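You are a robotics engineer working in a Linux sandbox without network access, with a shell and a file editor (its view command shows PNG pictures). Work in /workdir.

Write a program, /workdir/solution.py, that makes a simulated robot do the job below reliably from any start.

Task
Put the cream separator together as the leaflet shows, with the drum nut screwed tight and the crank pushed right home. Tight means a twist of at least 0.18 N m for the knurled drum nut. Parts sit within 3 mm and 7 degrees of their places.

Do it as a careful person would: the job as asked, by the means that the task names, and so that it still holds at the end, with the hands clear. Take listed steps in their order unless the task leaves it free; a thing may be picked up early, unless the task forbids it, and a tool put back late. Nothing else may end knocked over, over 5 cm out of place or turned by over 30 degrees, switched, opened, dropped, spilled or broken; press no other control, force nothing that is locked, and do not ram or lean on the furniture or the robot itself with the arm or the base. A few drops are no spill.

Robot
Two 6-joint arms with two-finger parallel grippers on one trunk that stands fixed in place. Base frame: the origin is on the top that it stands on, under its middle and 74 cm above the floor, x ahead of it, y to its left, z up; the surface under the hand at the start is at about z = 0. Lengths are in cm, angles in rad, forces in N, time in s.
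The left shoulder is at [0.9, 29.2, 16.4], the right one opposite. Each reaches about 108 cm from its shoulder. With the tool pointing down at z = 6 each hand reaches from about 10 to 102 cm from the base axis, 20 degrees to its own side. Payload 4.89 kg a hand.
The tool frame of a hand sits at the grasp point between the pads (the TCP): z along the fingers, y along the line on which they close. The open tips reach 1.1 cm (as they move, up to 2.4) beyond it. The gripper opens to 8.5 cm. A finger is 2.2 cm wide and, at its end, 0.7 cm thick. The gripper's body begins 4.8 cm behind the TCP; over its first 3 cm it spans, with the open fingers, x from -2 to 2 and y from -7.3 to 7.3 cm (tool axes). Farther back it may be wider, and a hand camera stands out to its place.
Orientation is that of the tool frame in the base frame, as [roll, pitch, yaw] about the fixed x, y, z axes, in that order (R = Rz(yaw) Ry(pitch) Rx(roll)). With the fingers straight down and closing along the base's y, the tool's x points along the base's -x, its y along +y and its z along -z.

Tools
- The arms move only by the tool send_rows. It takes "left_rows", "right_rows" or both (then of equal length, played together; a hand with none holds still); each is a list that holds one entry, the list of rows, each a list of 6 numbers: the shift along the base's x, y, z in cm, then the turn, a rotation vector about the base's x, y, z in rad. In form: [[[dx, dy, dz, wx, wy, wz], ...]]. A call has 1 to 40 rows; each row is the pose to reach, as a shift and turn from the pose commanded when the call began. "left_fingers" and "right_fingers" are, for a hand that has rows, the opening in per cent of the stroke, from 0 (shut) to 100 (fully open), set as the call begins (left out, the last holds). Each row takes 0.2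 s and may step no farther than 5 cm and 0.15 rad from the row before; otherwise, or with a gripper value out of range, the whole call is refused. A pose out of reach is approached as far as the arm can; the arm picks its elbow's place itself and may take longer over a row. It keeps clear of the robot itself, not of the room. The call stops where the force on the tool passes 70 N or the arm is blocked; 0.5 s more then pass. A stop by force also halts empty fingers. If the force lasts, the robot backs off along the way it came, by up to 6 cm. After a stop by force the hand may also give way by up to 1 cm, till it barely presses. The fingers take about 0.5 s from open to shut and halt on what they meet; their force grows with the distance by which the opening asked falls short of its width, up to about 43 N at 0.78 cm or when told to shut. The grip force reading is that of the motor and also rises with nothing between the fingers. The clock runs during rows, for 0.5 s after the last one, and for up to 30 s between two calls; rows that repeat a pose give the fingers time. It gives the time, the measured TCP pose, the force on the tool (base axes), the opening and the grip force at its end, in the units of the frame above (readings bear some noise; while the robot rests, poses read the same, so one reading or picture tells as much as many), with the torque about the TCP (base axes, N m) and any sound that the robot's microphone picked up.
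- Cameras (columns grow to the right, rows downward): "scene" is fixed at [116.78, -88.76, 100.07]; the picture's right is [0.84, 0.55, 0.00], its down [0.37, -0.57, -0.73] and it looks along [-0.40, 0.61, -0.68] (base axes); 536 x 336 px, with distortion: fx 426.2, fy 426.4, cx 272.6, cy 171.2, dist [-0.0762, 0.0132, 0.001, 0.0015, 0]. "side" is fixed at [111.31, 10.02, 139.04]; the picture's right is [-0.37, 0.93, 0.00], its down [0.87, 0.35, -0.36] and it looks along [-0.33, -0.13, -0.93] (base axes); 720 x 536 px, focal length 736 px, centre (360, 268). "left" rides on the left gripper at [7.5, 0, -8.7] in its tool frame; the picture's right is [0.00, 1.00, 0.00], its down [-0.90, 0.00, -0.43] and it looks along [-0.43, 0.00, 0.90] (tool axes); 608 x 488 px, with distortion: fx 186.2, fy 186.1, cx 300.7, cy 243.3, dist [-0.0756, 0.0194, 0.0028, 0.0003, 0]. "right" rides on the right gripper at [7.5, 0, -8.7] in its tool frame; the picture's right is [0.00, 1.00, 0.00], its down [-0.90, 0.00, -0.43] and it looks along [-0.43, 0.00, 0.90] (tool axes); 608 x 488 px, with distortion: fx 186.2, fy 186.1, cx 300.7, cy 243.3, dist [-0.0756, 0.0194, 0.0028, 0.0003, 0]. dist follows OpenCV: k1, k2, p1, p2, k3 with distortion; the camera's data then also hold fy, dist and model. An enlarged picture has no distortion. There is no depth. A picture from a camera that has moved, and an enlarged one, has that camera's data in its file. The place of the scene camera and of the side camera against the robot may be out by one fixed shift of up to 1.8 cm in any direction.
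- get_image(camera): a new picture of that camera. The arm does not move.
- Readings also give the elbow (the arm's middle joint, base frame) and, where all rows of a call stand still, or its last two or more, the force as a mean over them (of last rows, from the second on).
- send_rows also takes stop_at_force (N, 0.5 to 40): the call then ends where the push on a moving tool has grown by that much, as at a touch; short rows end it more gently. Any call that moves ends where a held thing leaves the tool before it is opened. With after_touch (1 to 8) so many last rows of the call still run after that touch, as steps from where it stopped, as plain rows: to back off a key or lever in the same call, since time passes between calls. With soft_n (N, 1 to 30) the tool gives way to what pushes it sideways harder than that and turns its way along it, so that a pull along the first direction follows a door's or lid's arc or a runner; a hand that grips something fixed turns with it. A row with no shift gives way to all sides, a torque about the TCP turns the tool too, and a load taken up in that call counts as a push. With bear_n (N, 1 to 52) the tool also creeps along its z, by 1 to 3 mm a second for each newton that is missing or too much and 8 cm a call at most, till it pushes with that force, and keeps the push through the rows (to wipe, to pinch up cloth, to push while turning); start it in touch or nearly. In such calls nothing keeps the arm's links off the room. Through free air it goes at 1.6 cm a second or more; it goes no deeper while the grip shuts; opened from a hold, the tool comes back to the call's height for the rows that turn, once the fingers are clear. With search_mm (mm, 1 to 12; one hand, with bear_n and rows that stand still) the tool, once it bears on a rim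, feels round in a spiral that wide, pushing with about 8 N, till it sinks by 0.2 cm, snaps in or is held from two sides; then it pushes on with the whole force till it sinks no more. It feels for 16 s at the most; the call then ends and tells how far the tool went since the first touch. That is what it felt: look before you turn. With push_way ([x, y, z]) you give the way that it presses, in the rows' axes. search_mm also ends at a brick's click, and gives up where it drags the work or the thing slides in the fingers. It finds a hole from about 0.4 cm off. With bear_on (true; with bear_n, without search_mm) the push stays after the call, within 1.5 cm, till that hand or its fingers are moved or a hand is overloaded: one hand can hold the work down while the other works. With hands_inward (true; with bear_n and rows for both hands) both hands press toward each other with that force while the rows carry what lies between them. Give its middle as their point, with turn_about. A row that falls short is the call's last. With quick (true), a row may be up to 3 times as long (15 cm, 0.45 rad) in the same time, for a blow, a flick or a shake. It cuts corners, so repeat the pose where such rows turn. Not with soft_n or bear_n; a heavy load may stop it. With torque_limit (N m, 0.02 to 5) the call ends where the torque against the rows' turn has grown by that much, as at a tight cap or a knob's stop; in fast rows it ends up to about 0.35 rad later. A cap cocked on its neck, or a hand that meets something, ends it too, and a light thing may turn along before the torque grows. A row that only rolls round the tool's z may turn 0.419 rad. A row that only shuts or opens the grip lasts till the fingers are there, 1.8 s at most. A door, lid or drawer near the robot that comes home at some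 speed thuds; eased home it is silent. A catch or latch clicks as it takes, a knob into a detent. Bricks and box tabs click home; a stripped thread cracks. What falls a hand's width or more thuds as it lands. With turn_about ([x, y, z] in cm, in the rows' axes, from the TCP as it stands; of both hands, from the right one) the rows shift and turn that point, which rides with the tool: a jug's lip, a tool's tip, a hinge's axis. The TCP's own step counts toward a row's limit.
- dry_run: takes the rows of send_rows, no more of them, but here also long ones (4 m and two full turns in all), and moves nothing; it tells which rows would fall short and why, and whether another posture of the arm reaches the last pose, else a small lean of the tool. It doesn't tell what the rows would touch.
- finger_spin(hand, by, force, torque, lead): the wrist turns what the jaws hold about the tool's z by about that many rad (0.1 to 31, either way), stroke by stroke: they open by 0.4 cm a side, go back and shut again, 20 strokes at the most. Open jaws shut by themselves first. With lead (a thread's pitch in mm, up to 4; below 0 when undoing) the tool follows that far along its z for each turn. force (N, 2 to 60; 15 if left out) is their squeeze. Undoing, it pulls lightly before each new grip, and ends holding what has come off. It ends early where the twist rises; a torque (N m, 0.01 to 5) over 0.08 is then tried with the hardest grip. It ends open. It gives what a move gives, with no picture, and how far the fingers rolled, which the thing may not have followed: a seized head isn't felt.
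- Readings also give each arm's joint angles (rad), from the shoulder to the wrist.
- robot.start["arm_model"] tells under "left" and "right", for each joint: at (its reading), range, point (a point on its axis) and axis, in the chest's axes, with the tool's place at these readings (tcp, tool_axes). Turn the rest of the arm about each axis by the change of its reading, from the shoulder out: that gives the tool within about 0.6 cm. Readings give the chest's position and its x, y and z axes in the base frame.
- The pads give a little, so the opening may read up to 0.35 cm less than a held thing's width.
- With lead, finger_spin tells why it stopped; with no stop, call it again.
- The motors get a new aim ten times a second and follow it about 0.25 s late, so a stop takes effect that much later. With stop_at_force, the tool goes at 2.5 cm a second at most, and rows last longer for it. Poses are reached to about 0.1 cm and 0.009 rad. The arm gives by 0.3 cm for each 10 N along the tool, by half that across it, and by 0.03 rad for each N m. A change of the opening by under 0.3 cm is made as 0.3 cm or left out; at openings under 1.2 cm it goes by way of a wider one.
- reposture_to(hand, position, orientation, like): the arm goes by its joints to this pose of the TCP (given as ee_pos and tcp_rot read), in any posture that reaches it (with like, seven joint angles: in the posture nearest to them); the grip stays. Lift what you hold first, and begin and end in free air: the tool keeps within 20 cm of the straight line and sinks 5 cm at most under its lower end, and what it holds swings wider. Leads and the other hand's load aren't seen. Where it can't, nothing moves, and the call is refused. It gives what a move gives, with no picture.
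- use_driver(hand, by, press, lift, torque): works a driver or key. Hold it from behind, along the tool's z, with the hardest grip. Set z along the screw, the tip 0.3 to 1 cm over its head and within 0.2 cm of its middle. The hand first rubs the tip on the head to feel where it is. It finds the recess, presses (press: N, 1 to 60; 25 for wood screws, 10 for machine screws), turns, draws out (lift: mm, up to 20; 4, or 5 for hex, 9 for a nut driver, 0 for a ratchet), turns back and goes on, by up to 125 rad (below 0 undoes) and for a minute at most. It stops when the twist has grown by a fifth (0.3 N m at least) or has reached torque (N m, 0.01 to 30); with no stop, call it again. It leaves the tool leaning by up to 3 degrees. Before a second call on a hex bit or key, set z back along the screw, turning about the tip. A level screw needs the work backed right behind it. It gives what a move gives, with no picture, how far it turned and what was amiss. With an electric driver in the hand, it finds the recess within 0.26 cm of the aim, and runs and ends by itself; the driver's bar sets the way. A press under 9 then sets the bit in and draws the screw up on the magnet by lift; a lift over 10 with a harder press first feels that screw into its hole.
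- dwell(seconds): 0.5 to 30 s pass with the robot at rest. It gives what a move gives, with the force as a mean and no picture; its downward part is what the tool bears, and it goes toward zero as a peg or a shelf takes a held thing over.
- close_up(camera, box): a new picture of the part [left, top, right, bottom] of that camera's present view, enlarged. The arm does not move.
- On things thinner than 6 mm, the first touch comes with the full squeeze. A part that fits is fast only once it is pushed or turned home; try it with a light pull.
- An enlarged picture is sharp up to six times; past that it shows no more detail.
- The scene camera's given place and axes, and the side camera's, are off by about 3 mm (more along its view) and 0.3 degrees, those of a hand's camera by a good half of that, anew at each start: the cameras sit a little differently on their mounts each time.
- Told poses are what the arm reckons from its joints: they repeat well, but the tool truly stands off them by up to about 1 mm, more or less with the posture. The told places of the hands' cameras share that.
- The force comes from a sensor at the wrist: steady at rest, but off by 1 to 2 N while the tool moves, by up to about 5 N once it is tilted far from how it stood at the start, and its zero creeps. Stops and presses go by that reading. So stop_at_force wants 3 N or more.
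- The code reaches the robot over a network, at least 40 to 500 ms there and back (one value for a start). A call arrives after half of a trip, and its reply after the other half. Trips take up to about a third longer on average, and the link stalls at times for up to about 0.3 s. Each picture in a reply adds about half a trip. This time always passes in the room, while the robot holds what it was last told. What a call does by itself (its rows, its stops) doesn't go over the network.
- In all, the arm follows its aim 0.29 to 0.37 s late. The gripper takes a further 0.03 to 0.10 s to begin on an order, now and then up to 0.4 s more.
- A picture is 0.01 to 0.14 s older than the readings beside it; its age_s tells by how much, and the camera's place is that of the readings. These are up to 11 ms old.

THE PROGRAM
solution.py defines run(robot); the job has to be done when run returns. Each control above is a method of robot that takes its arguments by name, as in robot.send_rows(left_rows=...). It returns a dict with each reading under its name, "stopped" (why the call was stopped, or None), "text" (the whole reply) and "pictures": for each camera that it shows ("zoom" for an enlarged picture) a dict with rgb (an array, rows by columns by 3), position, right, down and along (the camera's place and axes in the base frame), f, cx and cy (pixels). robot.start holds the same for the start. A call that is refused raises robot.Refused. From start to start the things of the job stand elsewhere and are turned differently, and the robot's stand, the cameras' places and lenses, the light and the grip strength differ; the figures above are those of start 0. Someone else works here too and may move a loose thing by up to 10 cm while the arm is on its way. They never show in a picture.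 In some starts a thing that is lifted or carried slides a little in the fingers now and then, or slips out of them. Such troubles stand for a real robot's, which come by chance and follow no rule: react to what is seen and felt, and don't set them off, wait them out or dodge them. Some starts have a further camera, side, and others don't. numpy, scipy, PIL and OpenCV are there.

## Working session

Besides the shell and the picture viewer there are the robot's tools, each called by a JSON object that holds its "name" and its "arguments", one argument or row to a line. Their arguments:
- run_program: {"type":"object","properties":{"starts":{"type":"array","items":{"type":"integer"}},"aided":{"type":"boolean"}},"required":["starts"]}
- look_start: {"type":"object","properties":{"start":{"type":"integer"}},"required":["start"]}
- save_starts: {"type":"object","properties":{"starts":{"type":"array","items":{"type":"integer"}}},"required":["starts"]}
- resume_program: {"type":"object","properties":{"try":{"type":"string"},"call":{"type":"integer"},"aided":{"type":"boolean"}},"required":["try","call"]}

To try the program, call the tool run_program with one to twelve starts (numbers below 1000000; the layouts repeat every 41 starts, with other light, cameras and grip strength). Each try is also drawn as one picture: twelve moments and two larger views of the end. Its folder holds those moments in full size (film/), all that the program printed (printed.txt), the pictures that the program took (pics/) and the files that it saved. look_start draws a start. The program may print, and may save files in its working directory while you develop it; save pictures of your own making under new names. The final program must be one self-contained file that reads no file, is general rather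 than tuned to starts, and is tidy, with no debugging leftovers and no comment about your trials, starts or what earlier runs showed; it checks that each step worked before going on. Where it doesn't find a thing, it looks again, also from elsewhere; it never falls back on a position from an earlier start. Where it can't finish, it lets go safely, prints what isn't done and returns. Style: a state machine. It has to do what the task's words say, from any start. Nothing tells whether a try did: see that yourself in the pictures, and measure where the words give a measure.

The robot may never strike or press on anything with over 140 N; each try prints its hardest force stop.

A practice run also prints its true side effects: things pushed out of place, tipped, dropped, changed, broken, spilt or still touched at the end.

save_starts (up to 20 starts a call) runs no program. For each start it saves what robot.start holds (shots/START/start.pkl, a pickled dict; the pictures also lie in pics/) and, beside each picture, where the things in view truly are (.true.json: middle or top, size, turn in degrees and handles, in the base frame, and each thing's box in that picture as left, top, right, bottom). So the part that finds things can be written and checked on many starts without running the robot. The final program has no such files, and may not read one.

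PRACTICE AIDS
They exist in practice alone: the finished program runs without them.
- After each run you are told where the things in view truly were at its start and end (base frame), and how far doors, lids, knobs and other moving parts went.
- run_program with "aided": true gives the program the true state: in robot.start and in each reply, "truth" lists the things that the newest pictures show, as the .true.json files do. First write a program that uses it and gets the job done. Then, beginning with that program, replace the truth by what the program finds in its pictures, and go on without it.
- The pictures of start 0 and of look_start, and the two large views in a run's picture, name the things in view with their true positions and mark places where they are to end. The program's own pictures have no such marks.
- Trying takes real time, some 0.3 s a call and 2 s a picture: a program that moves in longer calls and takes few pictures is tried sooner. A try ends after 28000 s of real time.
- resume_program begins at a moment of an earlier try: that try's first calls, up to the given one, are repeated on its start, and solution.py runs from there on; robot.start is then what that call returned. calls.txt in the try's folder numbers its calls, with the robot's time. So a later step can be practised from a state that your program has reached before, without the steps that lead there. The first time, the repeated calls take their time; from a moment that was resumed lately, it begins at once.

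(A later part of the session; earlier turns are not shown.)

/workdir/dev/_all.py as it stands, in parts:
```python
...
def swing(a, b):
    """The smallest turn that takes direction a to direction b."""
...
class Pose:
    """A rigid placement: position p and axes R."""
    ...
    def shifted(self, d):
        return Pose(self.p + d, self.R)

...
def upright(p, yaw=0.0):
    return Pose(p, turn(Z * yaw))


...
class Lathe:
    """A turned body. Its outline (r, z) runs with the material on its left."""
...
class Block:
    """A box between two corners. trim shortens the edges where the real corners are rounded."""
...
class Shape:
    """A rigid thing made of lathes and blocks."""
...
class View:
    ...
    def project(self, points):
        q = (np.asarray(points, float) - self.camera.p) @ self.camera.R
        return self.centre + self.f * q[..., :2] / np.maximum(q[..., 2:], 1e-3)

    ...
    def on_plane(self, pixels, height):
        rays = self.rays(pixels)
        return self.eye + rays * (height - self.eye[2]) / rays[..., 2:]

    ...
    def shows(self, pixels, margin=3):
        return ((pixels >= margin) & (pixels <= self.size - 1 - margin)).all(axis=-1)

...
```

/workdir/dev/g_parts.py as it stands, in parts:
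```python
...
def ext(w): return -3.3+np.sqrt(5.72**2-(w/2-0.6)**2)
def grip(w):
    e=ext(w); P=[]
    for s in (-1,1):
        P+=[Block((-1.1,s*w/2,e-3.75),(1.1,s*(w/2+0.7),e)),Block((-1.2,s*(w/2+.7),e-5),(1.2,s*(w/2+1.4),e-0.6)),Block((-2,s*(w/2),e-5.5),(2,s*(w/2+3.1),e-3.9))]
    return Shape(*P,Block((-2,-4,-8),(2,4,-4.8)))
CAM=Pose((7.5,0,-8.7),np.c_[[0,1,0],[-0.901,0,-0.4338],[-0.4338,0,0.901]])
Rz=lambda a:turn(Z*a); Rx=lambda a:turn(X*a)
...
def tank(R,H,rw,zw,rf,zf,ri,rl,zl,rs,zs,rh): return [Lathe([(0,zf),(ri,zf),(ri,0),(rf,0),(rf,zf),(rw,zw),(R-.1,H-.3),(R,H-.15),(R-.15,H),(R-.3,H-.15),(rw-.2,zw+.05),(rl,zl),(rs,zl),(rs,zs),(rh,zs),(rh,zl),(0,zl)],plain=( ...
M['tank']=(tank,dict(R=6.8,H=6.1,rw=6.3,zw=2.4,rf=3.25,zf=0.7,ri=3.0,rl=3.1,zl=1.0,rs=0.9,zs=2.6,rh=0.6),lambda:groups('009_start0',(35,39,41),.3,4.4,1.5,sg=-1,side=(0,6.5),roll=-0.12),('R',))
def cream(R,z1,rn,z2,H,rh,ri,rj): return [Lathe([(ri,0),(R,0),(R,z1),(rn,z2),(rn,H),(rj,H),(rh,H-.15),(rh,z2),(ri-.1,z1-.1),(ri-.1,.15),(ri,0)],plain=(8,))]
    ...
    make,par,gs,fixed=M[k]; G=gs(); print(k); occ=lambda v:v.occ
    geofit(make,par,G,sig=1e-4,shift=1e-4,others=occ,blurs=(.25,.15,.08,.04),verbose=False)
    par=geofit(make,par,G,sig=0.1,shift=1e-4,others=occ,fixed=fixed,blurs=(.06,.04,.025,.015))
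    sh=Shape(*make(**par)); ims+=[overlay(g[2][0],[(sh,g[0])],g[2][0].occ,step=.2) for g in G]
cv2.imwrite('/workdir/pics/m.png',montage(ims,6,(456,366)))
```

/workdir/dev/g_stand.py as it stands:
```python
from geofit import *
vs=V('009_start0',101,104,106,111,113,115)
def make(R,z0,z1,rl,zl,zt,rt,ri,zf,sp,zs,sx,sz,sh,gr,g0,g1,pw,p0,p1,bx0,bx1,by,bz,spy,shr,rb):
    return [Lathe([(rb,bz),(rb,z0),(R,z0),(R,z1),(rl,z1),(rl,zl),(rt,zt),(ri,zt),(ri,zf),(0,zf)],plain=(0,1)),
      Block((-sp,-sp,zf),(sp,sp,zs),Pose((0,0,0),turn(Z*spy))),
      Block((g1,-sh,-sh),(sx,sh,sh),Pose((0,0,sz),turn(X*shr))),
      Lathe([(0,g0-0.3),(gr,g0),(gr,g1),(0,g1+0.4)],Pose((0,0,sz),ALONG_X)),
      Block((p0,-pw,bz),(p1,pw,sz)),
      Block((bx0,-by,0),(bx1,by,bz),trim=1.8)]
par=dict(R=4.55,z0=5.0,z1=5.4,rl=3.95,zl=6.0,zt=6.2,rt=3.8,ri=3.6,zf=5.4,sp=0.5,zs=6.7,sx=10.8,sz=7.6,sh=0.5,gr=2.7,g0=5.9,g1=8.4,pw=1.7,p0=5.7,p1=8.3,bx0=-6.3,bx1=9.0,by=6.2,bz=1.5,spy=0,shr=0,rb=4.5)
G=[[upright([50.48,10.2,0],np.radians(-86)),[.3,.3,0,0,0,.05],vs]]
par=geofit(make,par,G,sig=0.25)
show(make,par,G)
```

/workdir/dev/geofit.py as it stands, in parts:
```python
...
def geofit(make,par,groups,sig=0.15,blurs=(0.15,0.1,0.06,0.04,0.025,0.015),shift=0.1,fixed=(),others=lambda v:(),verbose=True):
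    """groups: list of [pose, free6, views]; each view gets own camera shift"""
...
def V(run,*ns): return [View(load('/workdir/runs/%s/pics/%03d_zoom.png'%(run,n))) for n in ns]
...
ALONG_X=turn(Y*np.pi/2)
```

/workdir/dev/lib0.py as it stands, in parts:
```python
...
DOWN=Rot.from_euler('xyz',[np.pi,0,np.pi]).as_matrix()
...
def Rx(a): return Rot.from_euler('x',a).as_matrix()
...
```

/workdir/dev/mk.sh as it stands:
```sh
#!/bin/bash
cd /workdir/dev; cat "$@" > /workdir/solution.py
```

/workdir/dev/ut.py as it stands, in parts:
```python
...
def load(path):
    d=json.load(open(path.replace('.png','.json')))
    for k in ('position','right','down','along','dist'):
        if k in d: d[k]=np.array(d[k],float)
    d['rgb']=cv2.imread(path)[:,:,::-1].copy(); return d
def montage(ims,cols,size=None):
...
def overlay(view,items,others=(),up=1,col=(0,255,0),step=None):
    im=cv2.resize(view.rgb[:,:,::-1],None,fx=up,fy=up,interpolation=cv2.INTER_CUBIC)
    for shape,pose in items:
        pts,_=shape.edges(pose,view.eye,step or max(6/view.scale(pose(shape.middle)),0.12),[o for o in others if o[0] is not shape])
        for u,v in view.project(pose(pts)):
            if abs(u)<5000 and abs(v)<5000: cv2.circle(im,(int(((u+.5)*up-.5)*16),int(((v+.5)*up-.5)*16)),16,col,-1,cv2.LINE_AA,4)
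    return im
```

View /workdir/pics/m.png

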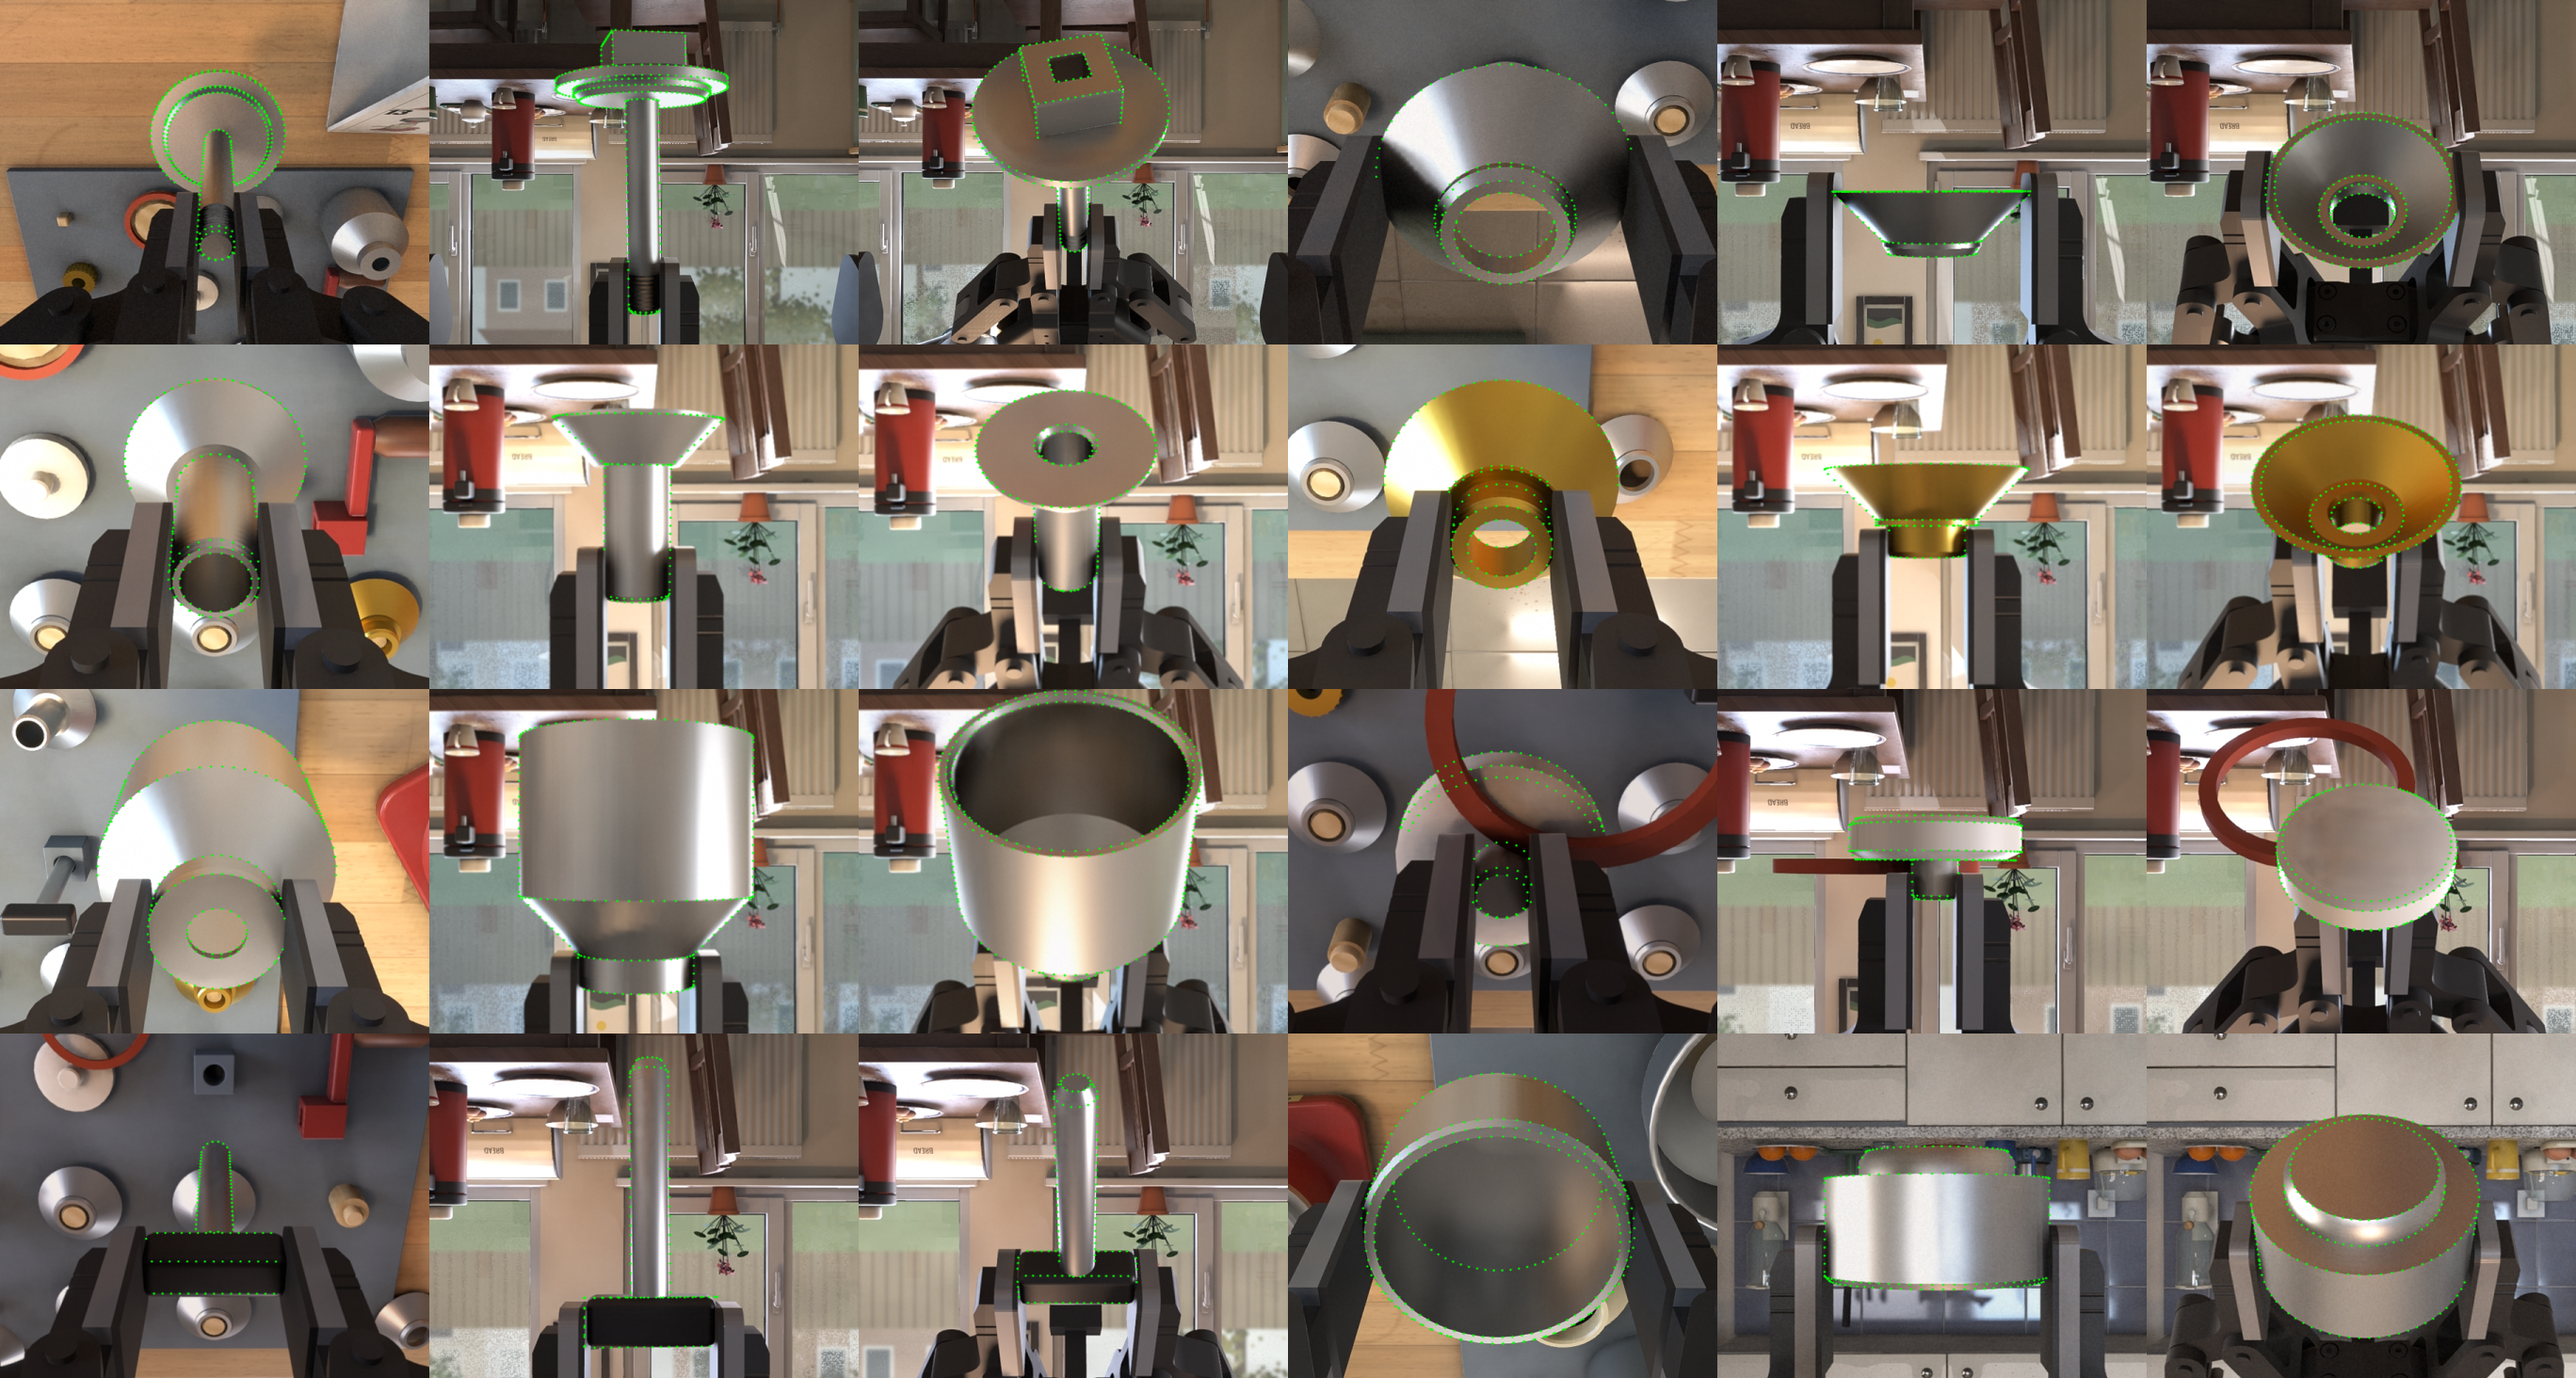

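```bash
cd /workdir/dev; sed -i 's/montage(ims,6,(456,366))/montage(ims,3,(456,366))/' g_parts.py; python3 g_parts.py tank cream steel
```

```text
tank
H=6.121?, rw=6.252, zw=2.466?, rf=3.350?, zf=0.709?, ri=3.020?, rl=3.150?, zl=1.032?, rs=0.865?, zs=2.596?, rh=0.585? support [0.14, 0.05, 0.12]
 pose [42.482 39.092 16.362] yaw -0.58 tilt 6.71
cream
z1=3.552, rn=2.419, z2=4.835, H=5.919, rh=2.061, ri=4.104, rj=2.160 support [0.77, 0.59, 0.6]
 pose [55.02  28.405 14.82 ] yaw 0.12 tilt 0.34
steel
z1=5.005, rl=3.942, z2=5.579, H=5.796, rt=3.791, rh=3.644, ri=4.117 support [0.65, 0.47, 0.59]
 pose [67.021 35.556 15.303] yaw 90.14 tilt 0.41
```

View /workdir/pics/m.png

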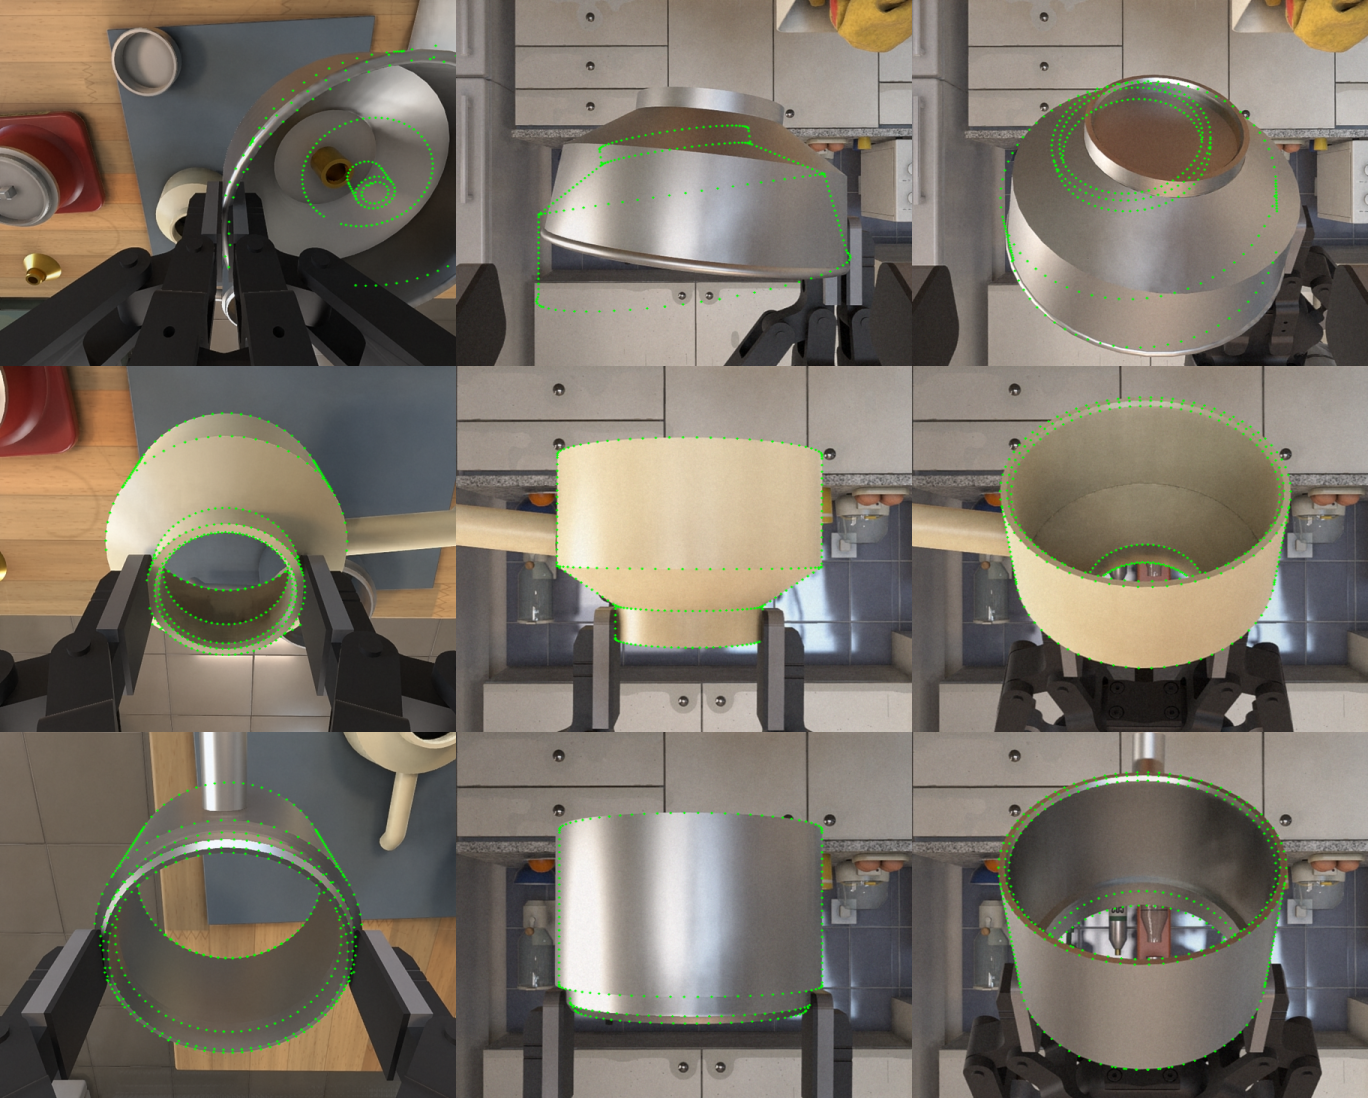

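```bash
cd /workdir/dev; sed -i 's/roll=-0.12/roll=0.12/; s/dict(R=6.8,H=6.1,rw=6.3,zw=2.4,rf=3.25,zf=0.7,ri=3.0,rl=3.1,zl=1.0,rs=0.9,zs=2.6,rh=0.6)/dict(R=6.8,H=6.2,rw=6.3,zw=2.4,rf=3.25,zf=0.7,ri=3.0,rl=2.9,zl=1.0,rs=0.85,zs=2.8,rh=0.55)/; s/blurs=(.25,.15,.08,.04)/blurs=(.4,.25,.15,.08)/; s/fixed=fixed,blurs=(.06,/fixed=fixed,blurs=(.1,.08,.06,/' g_parts.py; python3 g_parts.py tank; cp ../pics/m.png ../pics/m1.png; cd ..; ls runs/010_start0/pics/*zoom.png runs/007_start0/pics/*zoom.png | xargs -n1 basename | tr '\n' ' '; python3 dev/ut.py pics/m2.png 4 0.75 $(ls runs/010_start0/pics/*zoom.png | head -3) $(ls runs/007_start0/pics/*zoom.png | head -5); python3 -c "
import cv2,sys; sys.path.insert(0,'dev'); from ut import *
cv2.imwrite('pics/m.png',np.vstack([np.pad(cv2.imread('pics/m1.png'),((0,0),(0,456),(0,0))),cv2.imread('pics/m2.png')]))"
```

```text
tank
H=6.441, rw=6.280, zw=2.726, rf=3.347, zf=0.811, ri=3.110, rl=3.078, zl=0.962?, rs=0.896, zs=2.581?, rh=0.647 support [0.63, 0.63, 0.59]
 pose [42.72  37.553 14.089] yaw -0.45 tilt 6.43
003_zoom.png 004_zoom.png 007_zoom.png 008_zoom.png 018_zoom.png 021_zoom.png 023_zoom.png 005_zoom.png 006_zoom.png 014_zoom.png 017_zoom.png 028_zoom.png 032_zoom.png 042_zoom.png 046_zoom.png 056_zoom.png 060_zoom.png 
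```

View /workdir/pics/m.png

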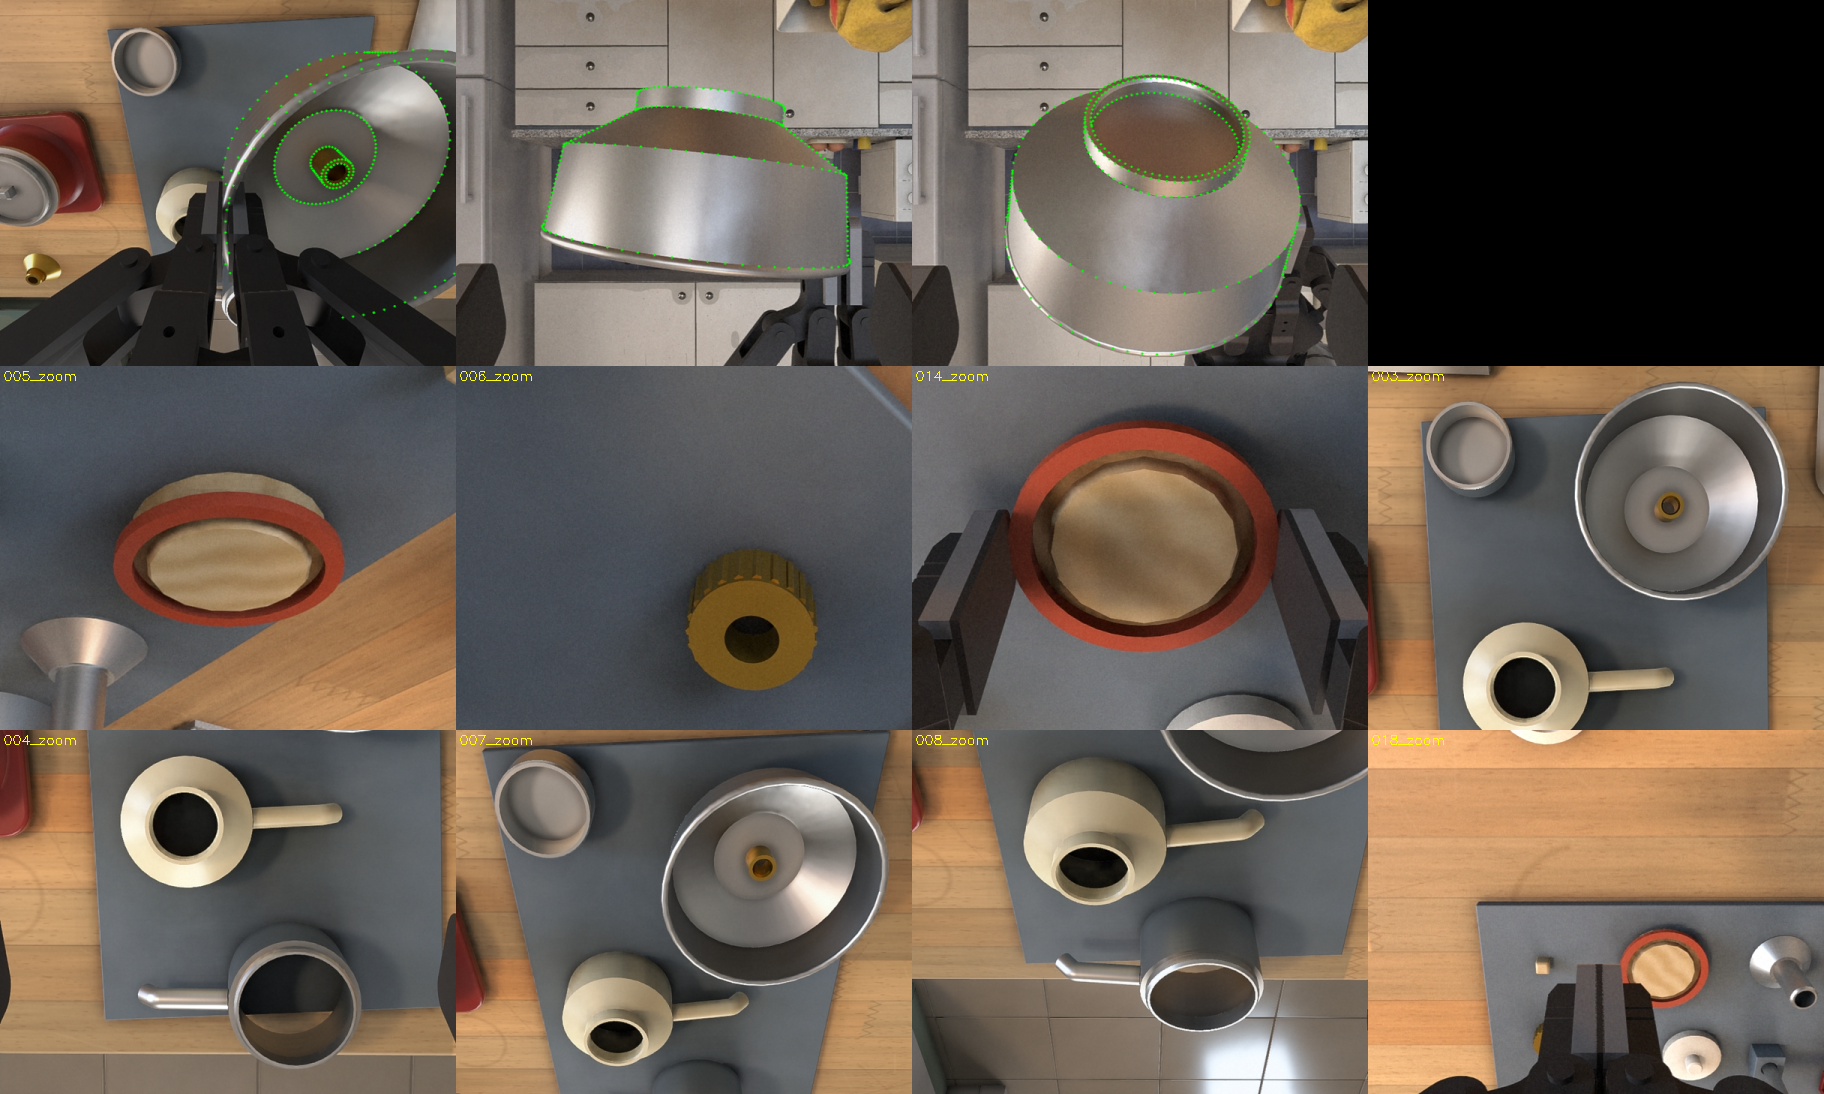

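```bash
cd /workdir/dev; cat > g_more.py <<'EOF'
import sys; args=sys.argv[1:]; sys.argv=sys.argv[:1]
src=open('g_parts.py').read().split('ims=[]')[0]; exec(src)
ims=[]
def done(make,par,G): 
    sh=Shape(*make(**par)); ims.extend(overlay(v,[(sh,g[0])],getattr(v,'occ',()),step=.25) for g in G for v in g[2])
def rod(a,b,r):
    a,b=np.array(a,float),np.array(b,float); L=np.linalg.norm(b-a)
    return Lathe([(0,0),(r,0),(r,L),(0,L)],Pose(a,swing(Z,b-a)),plain=(1,2))
if 'spout' in args:
  for nm,base,bp,c,yaw,ns in (('cream',cream,dict(R=4.3,z1=3.55,rn=2.42,z2=4.85,H=5.92,rh=2.06,ri=4.11,rj=2.18),(55.0,28.4),np.pi/2+.08,(3,4,7,8)),('steel',steel,dict(R=4.3,z1=5.0,rl=3.95,z2=5.6,H=5.8,rt=3.79,rh=3.65,ri=4.11),(66.95,35.5),-np.pi/2,(4,8))):
    mk=lambda za,zb,xb,xc,zc,r:base(**bp)+[rod((4.2,0,za),(xb,0,zb),r),rod((xb,0,zb),(xc,0,zc),r)]
    par=dict(za=2.5,zb=1.9,xb=9.4,xc=10.2,zc=1.0,r=.72) if nm=='cream' else dict(za=3.7,zb=3.1,xb=9.4,xc=10.2,zc=2.2,r=.72)
    G=[[upright([*c,.7],yaw),[.2,.2,.3,0,0,.1],V('007_start0',*ns)+V('009_start0',53 if nm=='cream' else 77)]]
    par=geofit(mk,par,G,sig=.3,shift=.08,blurs=(.25,.15,.1,.06,.04)); G[0][2]=G[0][2][-2:]; done(mk,par,G)
if 'nut' in args:
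    v=V('010_start0',6)[0]; c=v.on_plane([394,356],2.0); print(c)
    mk=lambda R,H,rh,Rk:[Lathe([(rh,0),(Rk,0),(Rk,H-.1),(R,H),(rh,H),(rh,0)])]
    vs=[v]+[w for w in V('005_start0',16,17,18,19,20,21,22,23) if w.shows(w.project(c),60)]
    G=[[upright([*c[:2],.8]),[.3,.3,0,0,0,0],vs]]; par=geofit(mk,dict(R=1.42,H=1.2,rh=.6,Rk=1.5),G,sig=.1); done(mk,par,G)
    mk=lambda R,H,ri,rp,zp,rb:[Lathe([(ri,0),(R,0),(R,H),(ri,H),(ri,0)]),Lathe([(0,-.9),(rb,-.9),(rb,-.01),(rp,-.01),(rp,zp),(0,zp)])]
    c=np.array([39.4,-30.2,1.7]); vs=V('010_start0',5,14)+[w for w in V('005_start0',16,17,18,19,20,21,22,23) if w.shows(w.project(c),100)]
    G=[[upright(c),[.1,.1,0,0,0,0],vs]]; par=geofit(mk,dict(R=3.05,H=.4,ri=2.5,rp=2.15,zp=.4,rb=2.8),G,sig=.1,blurs=(.08,.05,.03,.02)); G[0][2]=vs[:2]; done(mk,par,G)
if 'crank' in args:
    # origin at the socket's mouth, x outward along the shaft, z from the handle up to the hub
    mk=lambda L,a,t0,t1,b,zb,rh,zh,x1,c:[Block((0,-a,-a),(L,a,a)),Block((t0,-b,-zb),(t1,b,-a),trim=.15),Lathe([(0,0),(rh-.3,0),(rh,c),(rh,x1-t1-c),(rh-.3,x1-t1),(0,x1-t1)],Pose((t1,0,-zh),ALONG_X))]
    par=dict(L=2.4,a=1.0,t0=1.5,t1=2.4,b=.6,zb=5.9,rh=.9,zh=5.1,x1=6.6,c=.5)
    import pickle
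    T=[t for t in json.load(open('/workdir/shots/13/pics/000_side.true.json')) if 'crank' in t['name']][0] if 1 else 0; print(T)
    vs=V('009_start13',69,74,79,81); x,y=T['centre'][:2]
    lie=Pose((x+2.5,y-3.3,1.8),np.c_[Y,Z,X]); tool0=Pose((x,y-1.55,1.2+ext(.9)),DOWN); hold=tool0.inv()@lie.shifted([0,-.2,0])
    P=np.array([55,-10,30.]); G2=Rz(np.pi/2)@DOWN; Q=Rx(.8); off=np.array([0,0,ext(.9)-.5])
    tools=[vs[0].camera@CAM.inv(),vs[1].camera@CAM.inv(),Pose(P+off,G2),Pose(P+Q@off,Q@G2)]
    for v,t,w in zip(vs,tools,(2.9,.88,.88,.88)): v.occ=[(grip(w),t)]
    G=[[p,[.15,.15,.15,.04,.04,.04],[v]] for v,p in zip(vs,[lie]+[t@hold for t in tools[1:]])]
    geofit(mk,par,G,sig=1e-4,shift=1e-4,others=lambda v:v.occ,blurs=(.25,.15,.08),verbose=False)
    par=geofit(mk,par,G,sig=.15,shift=1e-4,others=lambda v:v.occ,blurs=(.12,.08,.05,.03),fixed=('a',)); done(mk,par,G)
cv2.imwrite('/workdir/pics/m.png',montage(ims,4,(456,366)))
EOF
python3 g_more.py spout nut crank
```

```text
za=2.589?, zb=2.071?, xb=9.123?, xc=10.138?, zc=0.944?, r=0.697 support [0.73, 0.74, 0.71, 0.75, 0.8]
 pose [54.988 28.391  1.05 ] yaw 92.39 tilt 0.00
 shifts [[-0.02, -0.03, -0.02], [-0.04, -0.02, -0.04], [0.05, -0.01, -0.05], [0.05, -0.01, -0.06], [-0.03, 0.07, 0.14]]
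za=3.441?, zb=2.865?, xb=9.178?, xc=9.976?, zc=1.995?, r=0.621 support [0.62, 0.6, 0.7]
 pose [66.861 35.499  0.975] yaw -87.46 tilt 0.00
 shifts [[0.05, 0.03, -0.09], [0.06, 0.03, -0.06], [-0.09, -0.06, 0.13]]
[ 45.89585214 -38.27481043   2.        ]
R=1.456, H=1.089, rh=0.631, Rk=1.513 support [0.61, 0.64]
 pose [ 45.9   -38.098   0.8  ] yaw 0.00 tilt 0.00
 shifts [[0.12, -0.0, -0.08], [-0.12, -0.02, -0.04]]
R=3.038, H=0.390, ri=2.547, rp=2.081, zp=0.399, rb=2.639 support [0.64, 0.66, 0.7]
 pose [ 39.388 -30.196   1.7  ] yaw 0.00 tilt 0.00
 shifts [[0.09, 0.04, -0.04], [0.01, -0.02, -0.03], [-0.09, -0.02, 0.02]]Traceback (most recent call last):
  File "/workdir/dev/g_more.py", line 28, in <module>
    T=[t for t in json.load(open('/workdir/shots/13/pics/000_side.true.json')) if 'crank' in t['name']][0] if 1 else 0; print(T)
                                                                                             ~^^^^^^^^
TypeError: string indices must be integers, not 'str'
```

View /workdir/pics/m.png

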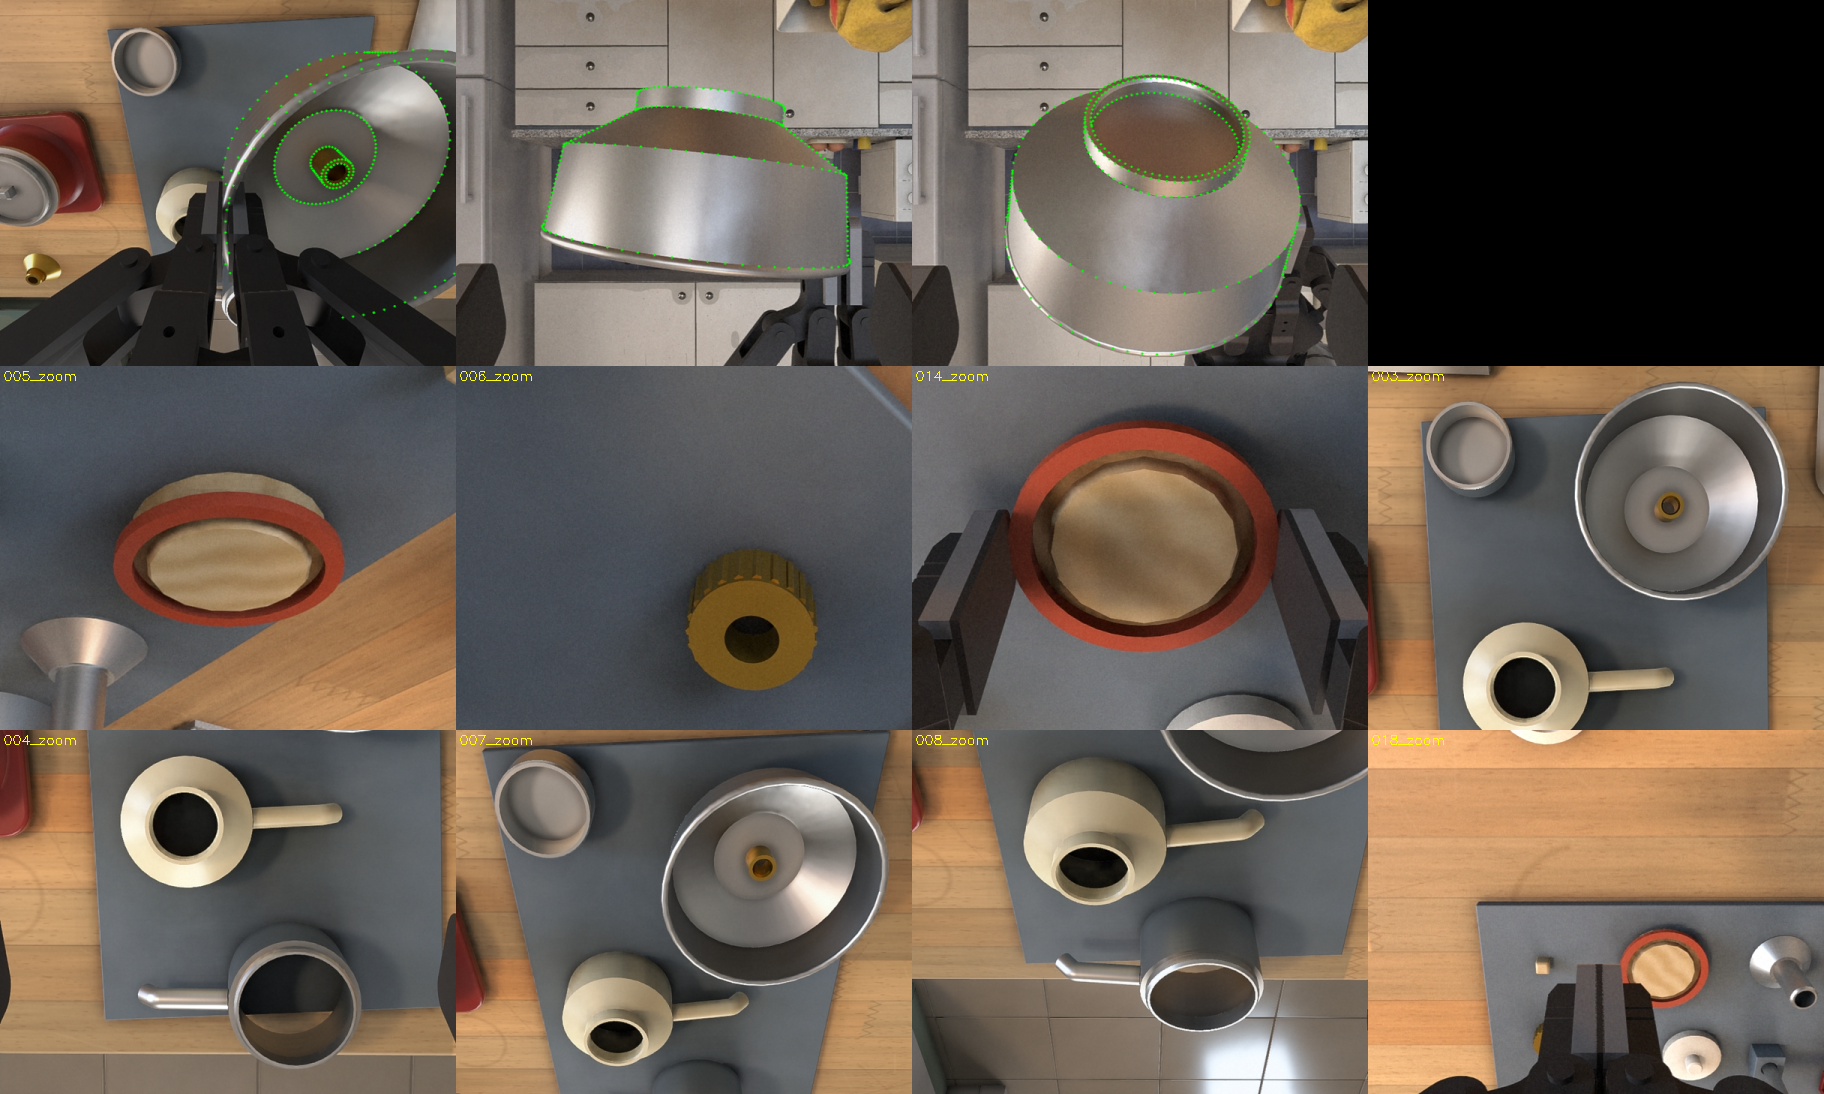

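```bash
cd /workdir/dev; sed -i "s#json.load(open('/workdir/shots/13/pics/000_side.true.json'))#json.load(open('/workdir/shots/13/pics/000_side.true.json'))['things']#" g_more.py; python3 g_more.py crank
```

```text
{'name': 'separator crank', 'centre': [42.9, -8.5, 1.8], 'size': [6.6, 2.0, 7.0], 'yaw': 90.0, 'tilt': 90, 'foot_top_z': [0.8, 2.8], 'box': [252, 248, 277, 282]}
L=2.398, t0=1.496, t1=2.372, b=0.538?, zb=5.801?, rh=0.997, zh=5.078, x1=6.535?, c=-0.016 support [0.69, 0.55, 0.66, 0.72]
 pose [ 45.363 -11.883   1.784] yaw 89.80 tilt 90.44
```

```bash
cd /workdir
cut -c1-260 runs/010_start0/printed.txt | grep -v "^{" | head -50
```

```text
grip 5.9 t 19.6 right [39.4, -30.2, 3.68] [3.138, 0.0, 3.138] F [-0.48, -0.02, 0.22] T [0.02, -0.06, 0.01] w 6.09 4.3 cmd [ 39.4  -30.2    3.65] 
up t 21.2 right [39.4, -30.22, 4.18] [3.138, 0.0, 3.138] F [-0.37, -0.06, -0.17] T [-0.03, -0.02, 0.0] w 5.92 0.0 cmd [ 39.4  -30.22   4.18] STOP
     > stopped in row 5 (right hand): the held thing left the tool; the commanded pose is now the measured one
up t 23.6 right [39.37, -30.21, 5.66] [3.138, 0.0, 3.138] F [-0.04, -0.17, -0.05] T [0.01, 0.02, 0.0] w 5.92 0.1 cmd [ 39.4  -30.22   5.68] 
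up t 25.8 right [39.35, -30.2, 15.65] [3.138, 0.0, 3.138] F [-0.41, -0.06, 0.22] T [0.03, -0.01, -0.01] w 5.92 0.0 cmd [ 39.4  -30.22  15.68] 
down t 31.6 right [39.41, -30.21, 3.93] [3.138, 0.0, 3.138] F [-0.2, 0.2, 1.3] T [-0.01, -0.01, 0.0] w 5.92 0.9 cmd [ 39.41 -30.21   3.93] STOP
grip 5.6 t 39.5 right [39.36, -30.15, 3.63] [3.138, 0.0, 3.138] F [0.07, -0.22, 0.38] T [0.01, 0.05, 0.01] w 6.09 16.4 cmd [ 39.4  -30.2    3.65] 
up t 41.4 right [39.38, -30.21, 4.14] [3.138, 0.0, 3.138] F [-0.17, -0.22, -0.12] T [0.04, 0.0, 0.01] w 5.56 0.0 cmd [ 39.38 -30.21   4.14] STOP
     > stopped in row 5 (right hand): the held thing left the tool; the commanded pose is now the measured one
up t 43.9 right [39.37, -30.19, 5.59] [3.138, 0.0, 3.138] F [-0.17, -0.05, -0.39] T [0.01, 0.0, 0.0] w 5.56 0.1 cmd [ 39.38 -30.21   5.64] 
up t 46.0 right [39.36, -30.18, 15.67] [3.138, 0.0, 3.138] F [-0.6, -0.02, 0.02] T [-0.01, -0.03, 0.0] w 5.56 0.0 cmd [ 39.38 -30.21  15.64] 
down t 51.8 right [39.42, -30.2, 4.06] [3.14, 0.0, 3.138] F [-0.1, 0.3, 1.4] T [0.01, -0.02, 0.01] w 5.56 0.0 cmd [ 39.42 -30.2    4.06] STOP
grip 5.0 t 59.8 right [39.39, -30.18, 3.68] [3.138, 0.0, 3.138] F [-0.09, 0.04, 0.96] T [0.0, -0.03, 0.02] w 6.09 35.4 cmd [ 39.4  -30.2    3.65] 
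up t 61.9 right [39.4, -30.21, 4.19] [3.14, 0.0, 3.138] F [-0.39, 0.0, 1.14] T [-0.09, 0.0, -0.02] w 4.87 0.4 cmd [ 39.4  -30.21   4.19] STOP
     > stopped in row 5 (right hand): the held thing left the tool; the commanded pose is now the measured one
up t 64.3 right [39.4, -30.19, 5.65] [3.14, 0.0, 3.138] F [-0.21, 0.03, -0.35] T [0.02, -0.05, 0.0] w 4.87 0.1 cmd [ 39.4  -30.21   5.69] 
up t 66.5 right [39.32, -30.18, 15.7] [3.14, 0.0, 3.138] F [-0.46, -0.11, 0.38] T [0.05, 0.03, 0.0] w 4.87 0.0 cmd [ 39.4  -30.21  15.69] 
down t 72.3 right [39.39, -30.21, 4.2] [3.14, 0.0, 3.138] F [-0.2, 0.3, 1.5] T [-0.04, -0.03, 0.01] w 4.87 0.2 cmd [ 39.39 -30.21   4.2 ] STOP
grip 0 t 80.2 right [39.44, -30.19, 3.66] [3.14, 0.0, 3.138] F [-0.02, -0.04, 0.35] T [0.05, -0.03, 0.01] w 6.09 42.8 cmd [ 39.4  -30.2    3.65] 
up t 82.3 right [39.39, -30.2, 4.48] [-3.141, 0.002, 3.138] F [-1.74, -0.23, 7.13] T [-0.05, 0.06, 0.03] w 2.8 42.9 cmd [ 39.4  -30.2    4.15] 
up t 84.8 right [39.43, -30.2, 5.62] [3.14, 0.002, 3.138] F [-0.42, -0.24, -0.34] T [0.04, -0.05, 0.0] w 2.8 43.6 cmd [ 39.4  -30.2    5.65] 
up t 86.9 right [39.38, -30.2, 15.63] [3.14, 0.002, 3.138] F [-0.42, -0.13, -0.07] T [0.03, 0.0, 0.0] w 2.8 43.1 cmd [ 39.4  -30.2   15.65] 
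down t 92.5 right [39.4, -30.17, 4.46] [3.14, 0.002, 3.138] F [0.0, -0.3, 1.3] T [0.03, -0.04, 0.02] w 2.8 42.8 cmd [ 39.4  -30.17   4.46] STOP
```

```bash
cd /workdir; python3 dev/ut.py pics/m.png 4 0.6 runs/010_start0/pics/0{17,28,32,42,46,56,60}_zoom.png $(ls runs/006_start0/pics/*zoom.png | head -5)
```

```text
(no output)
```

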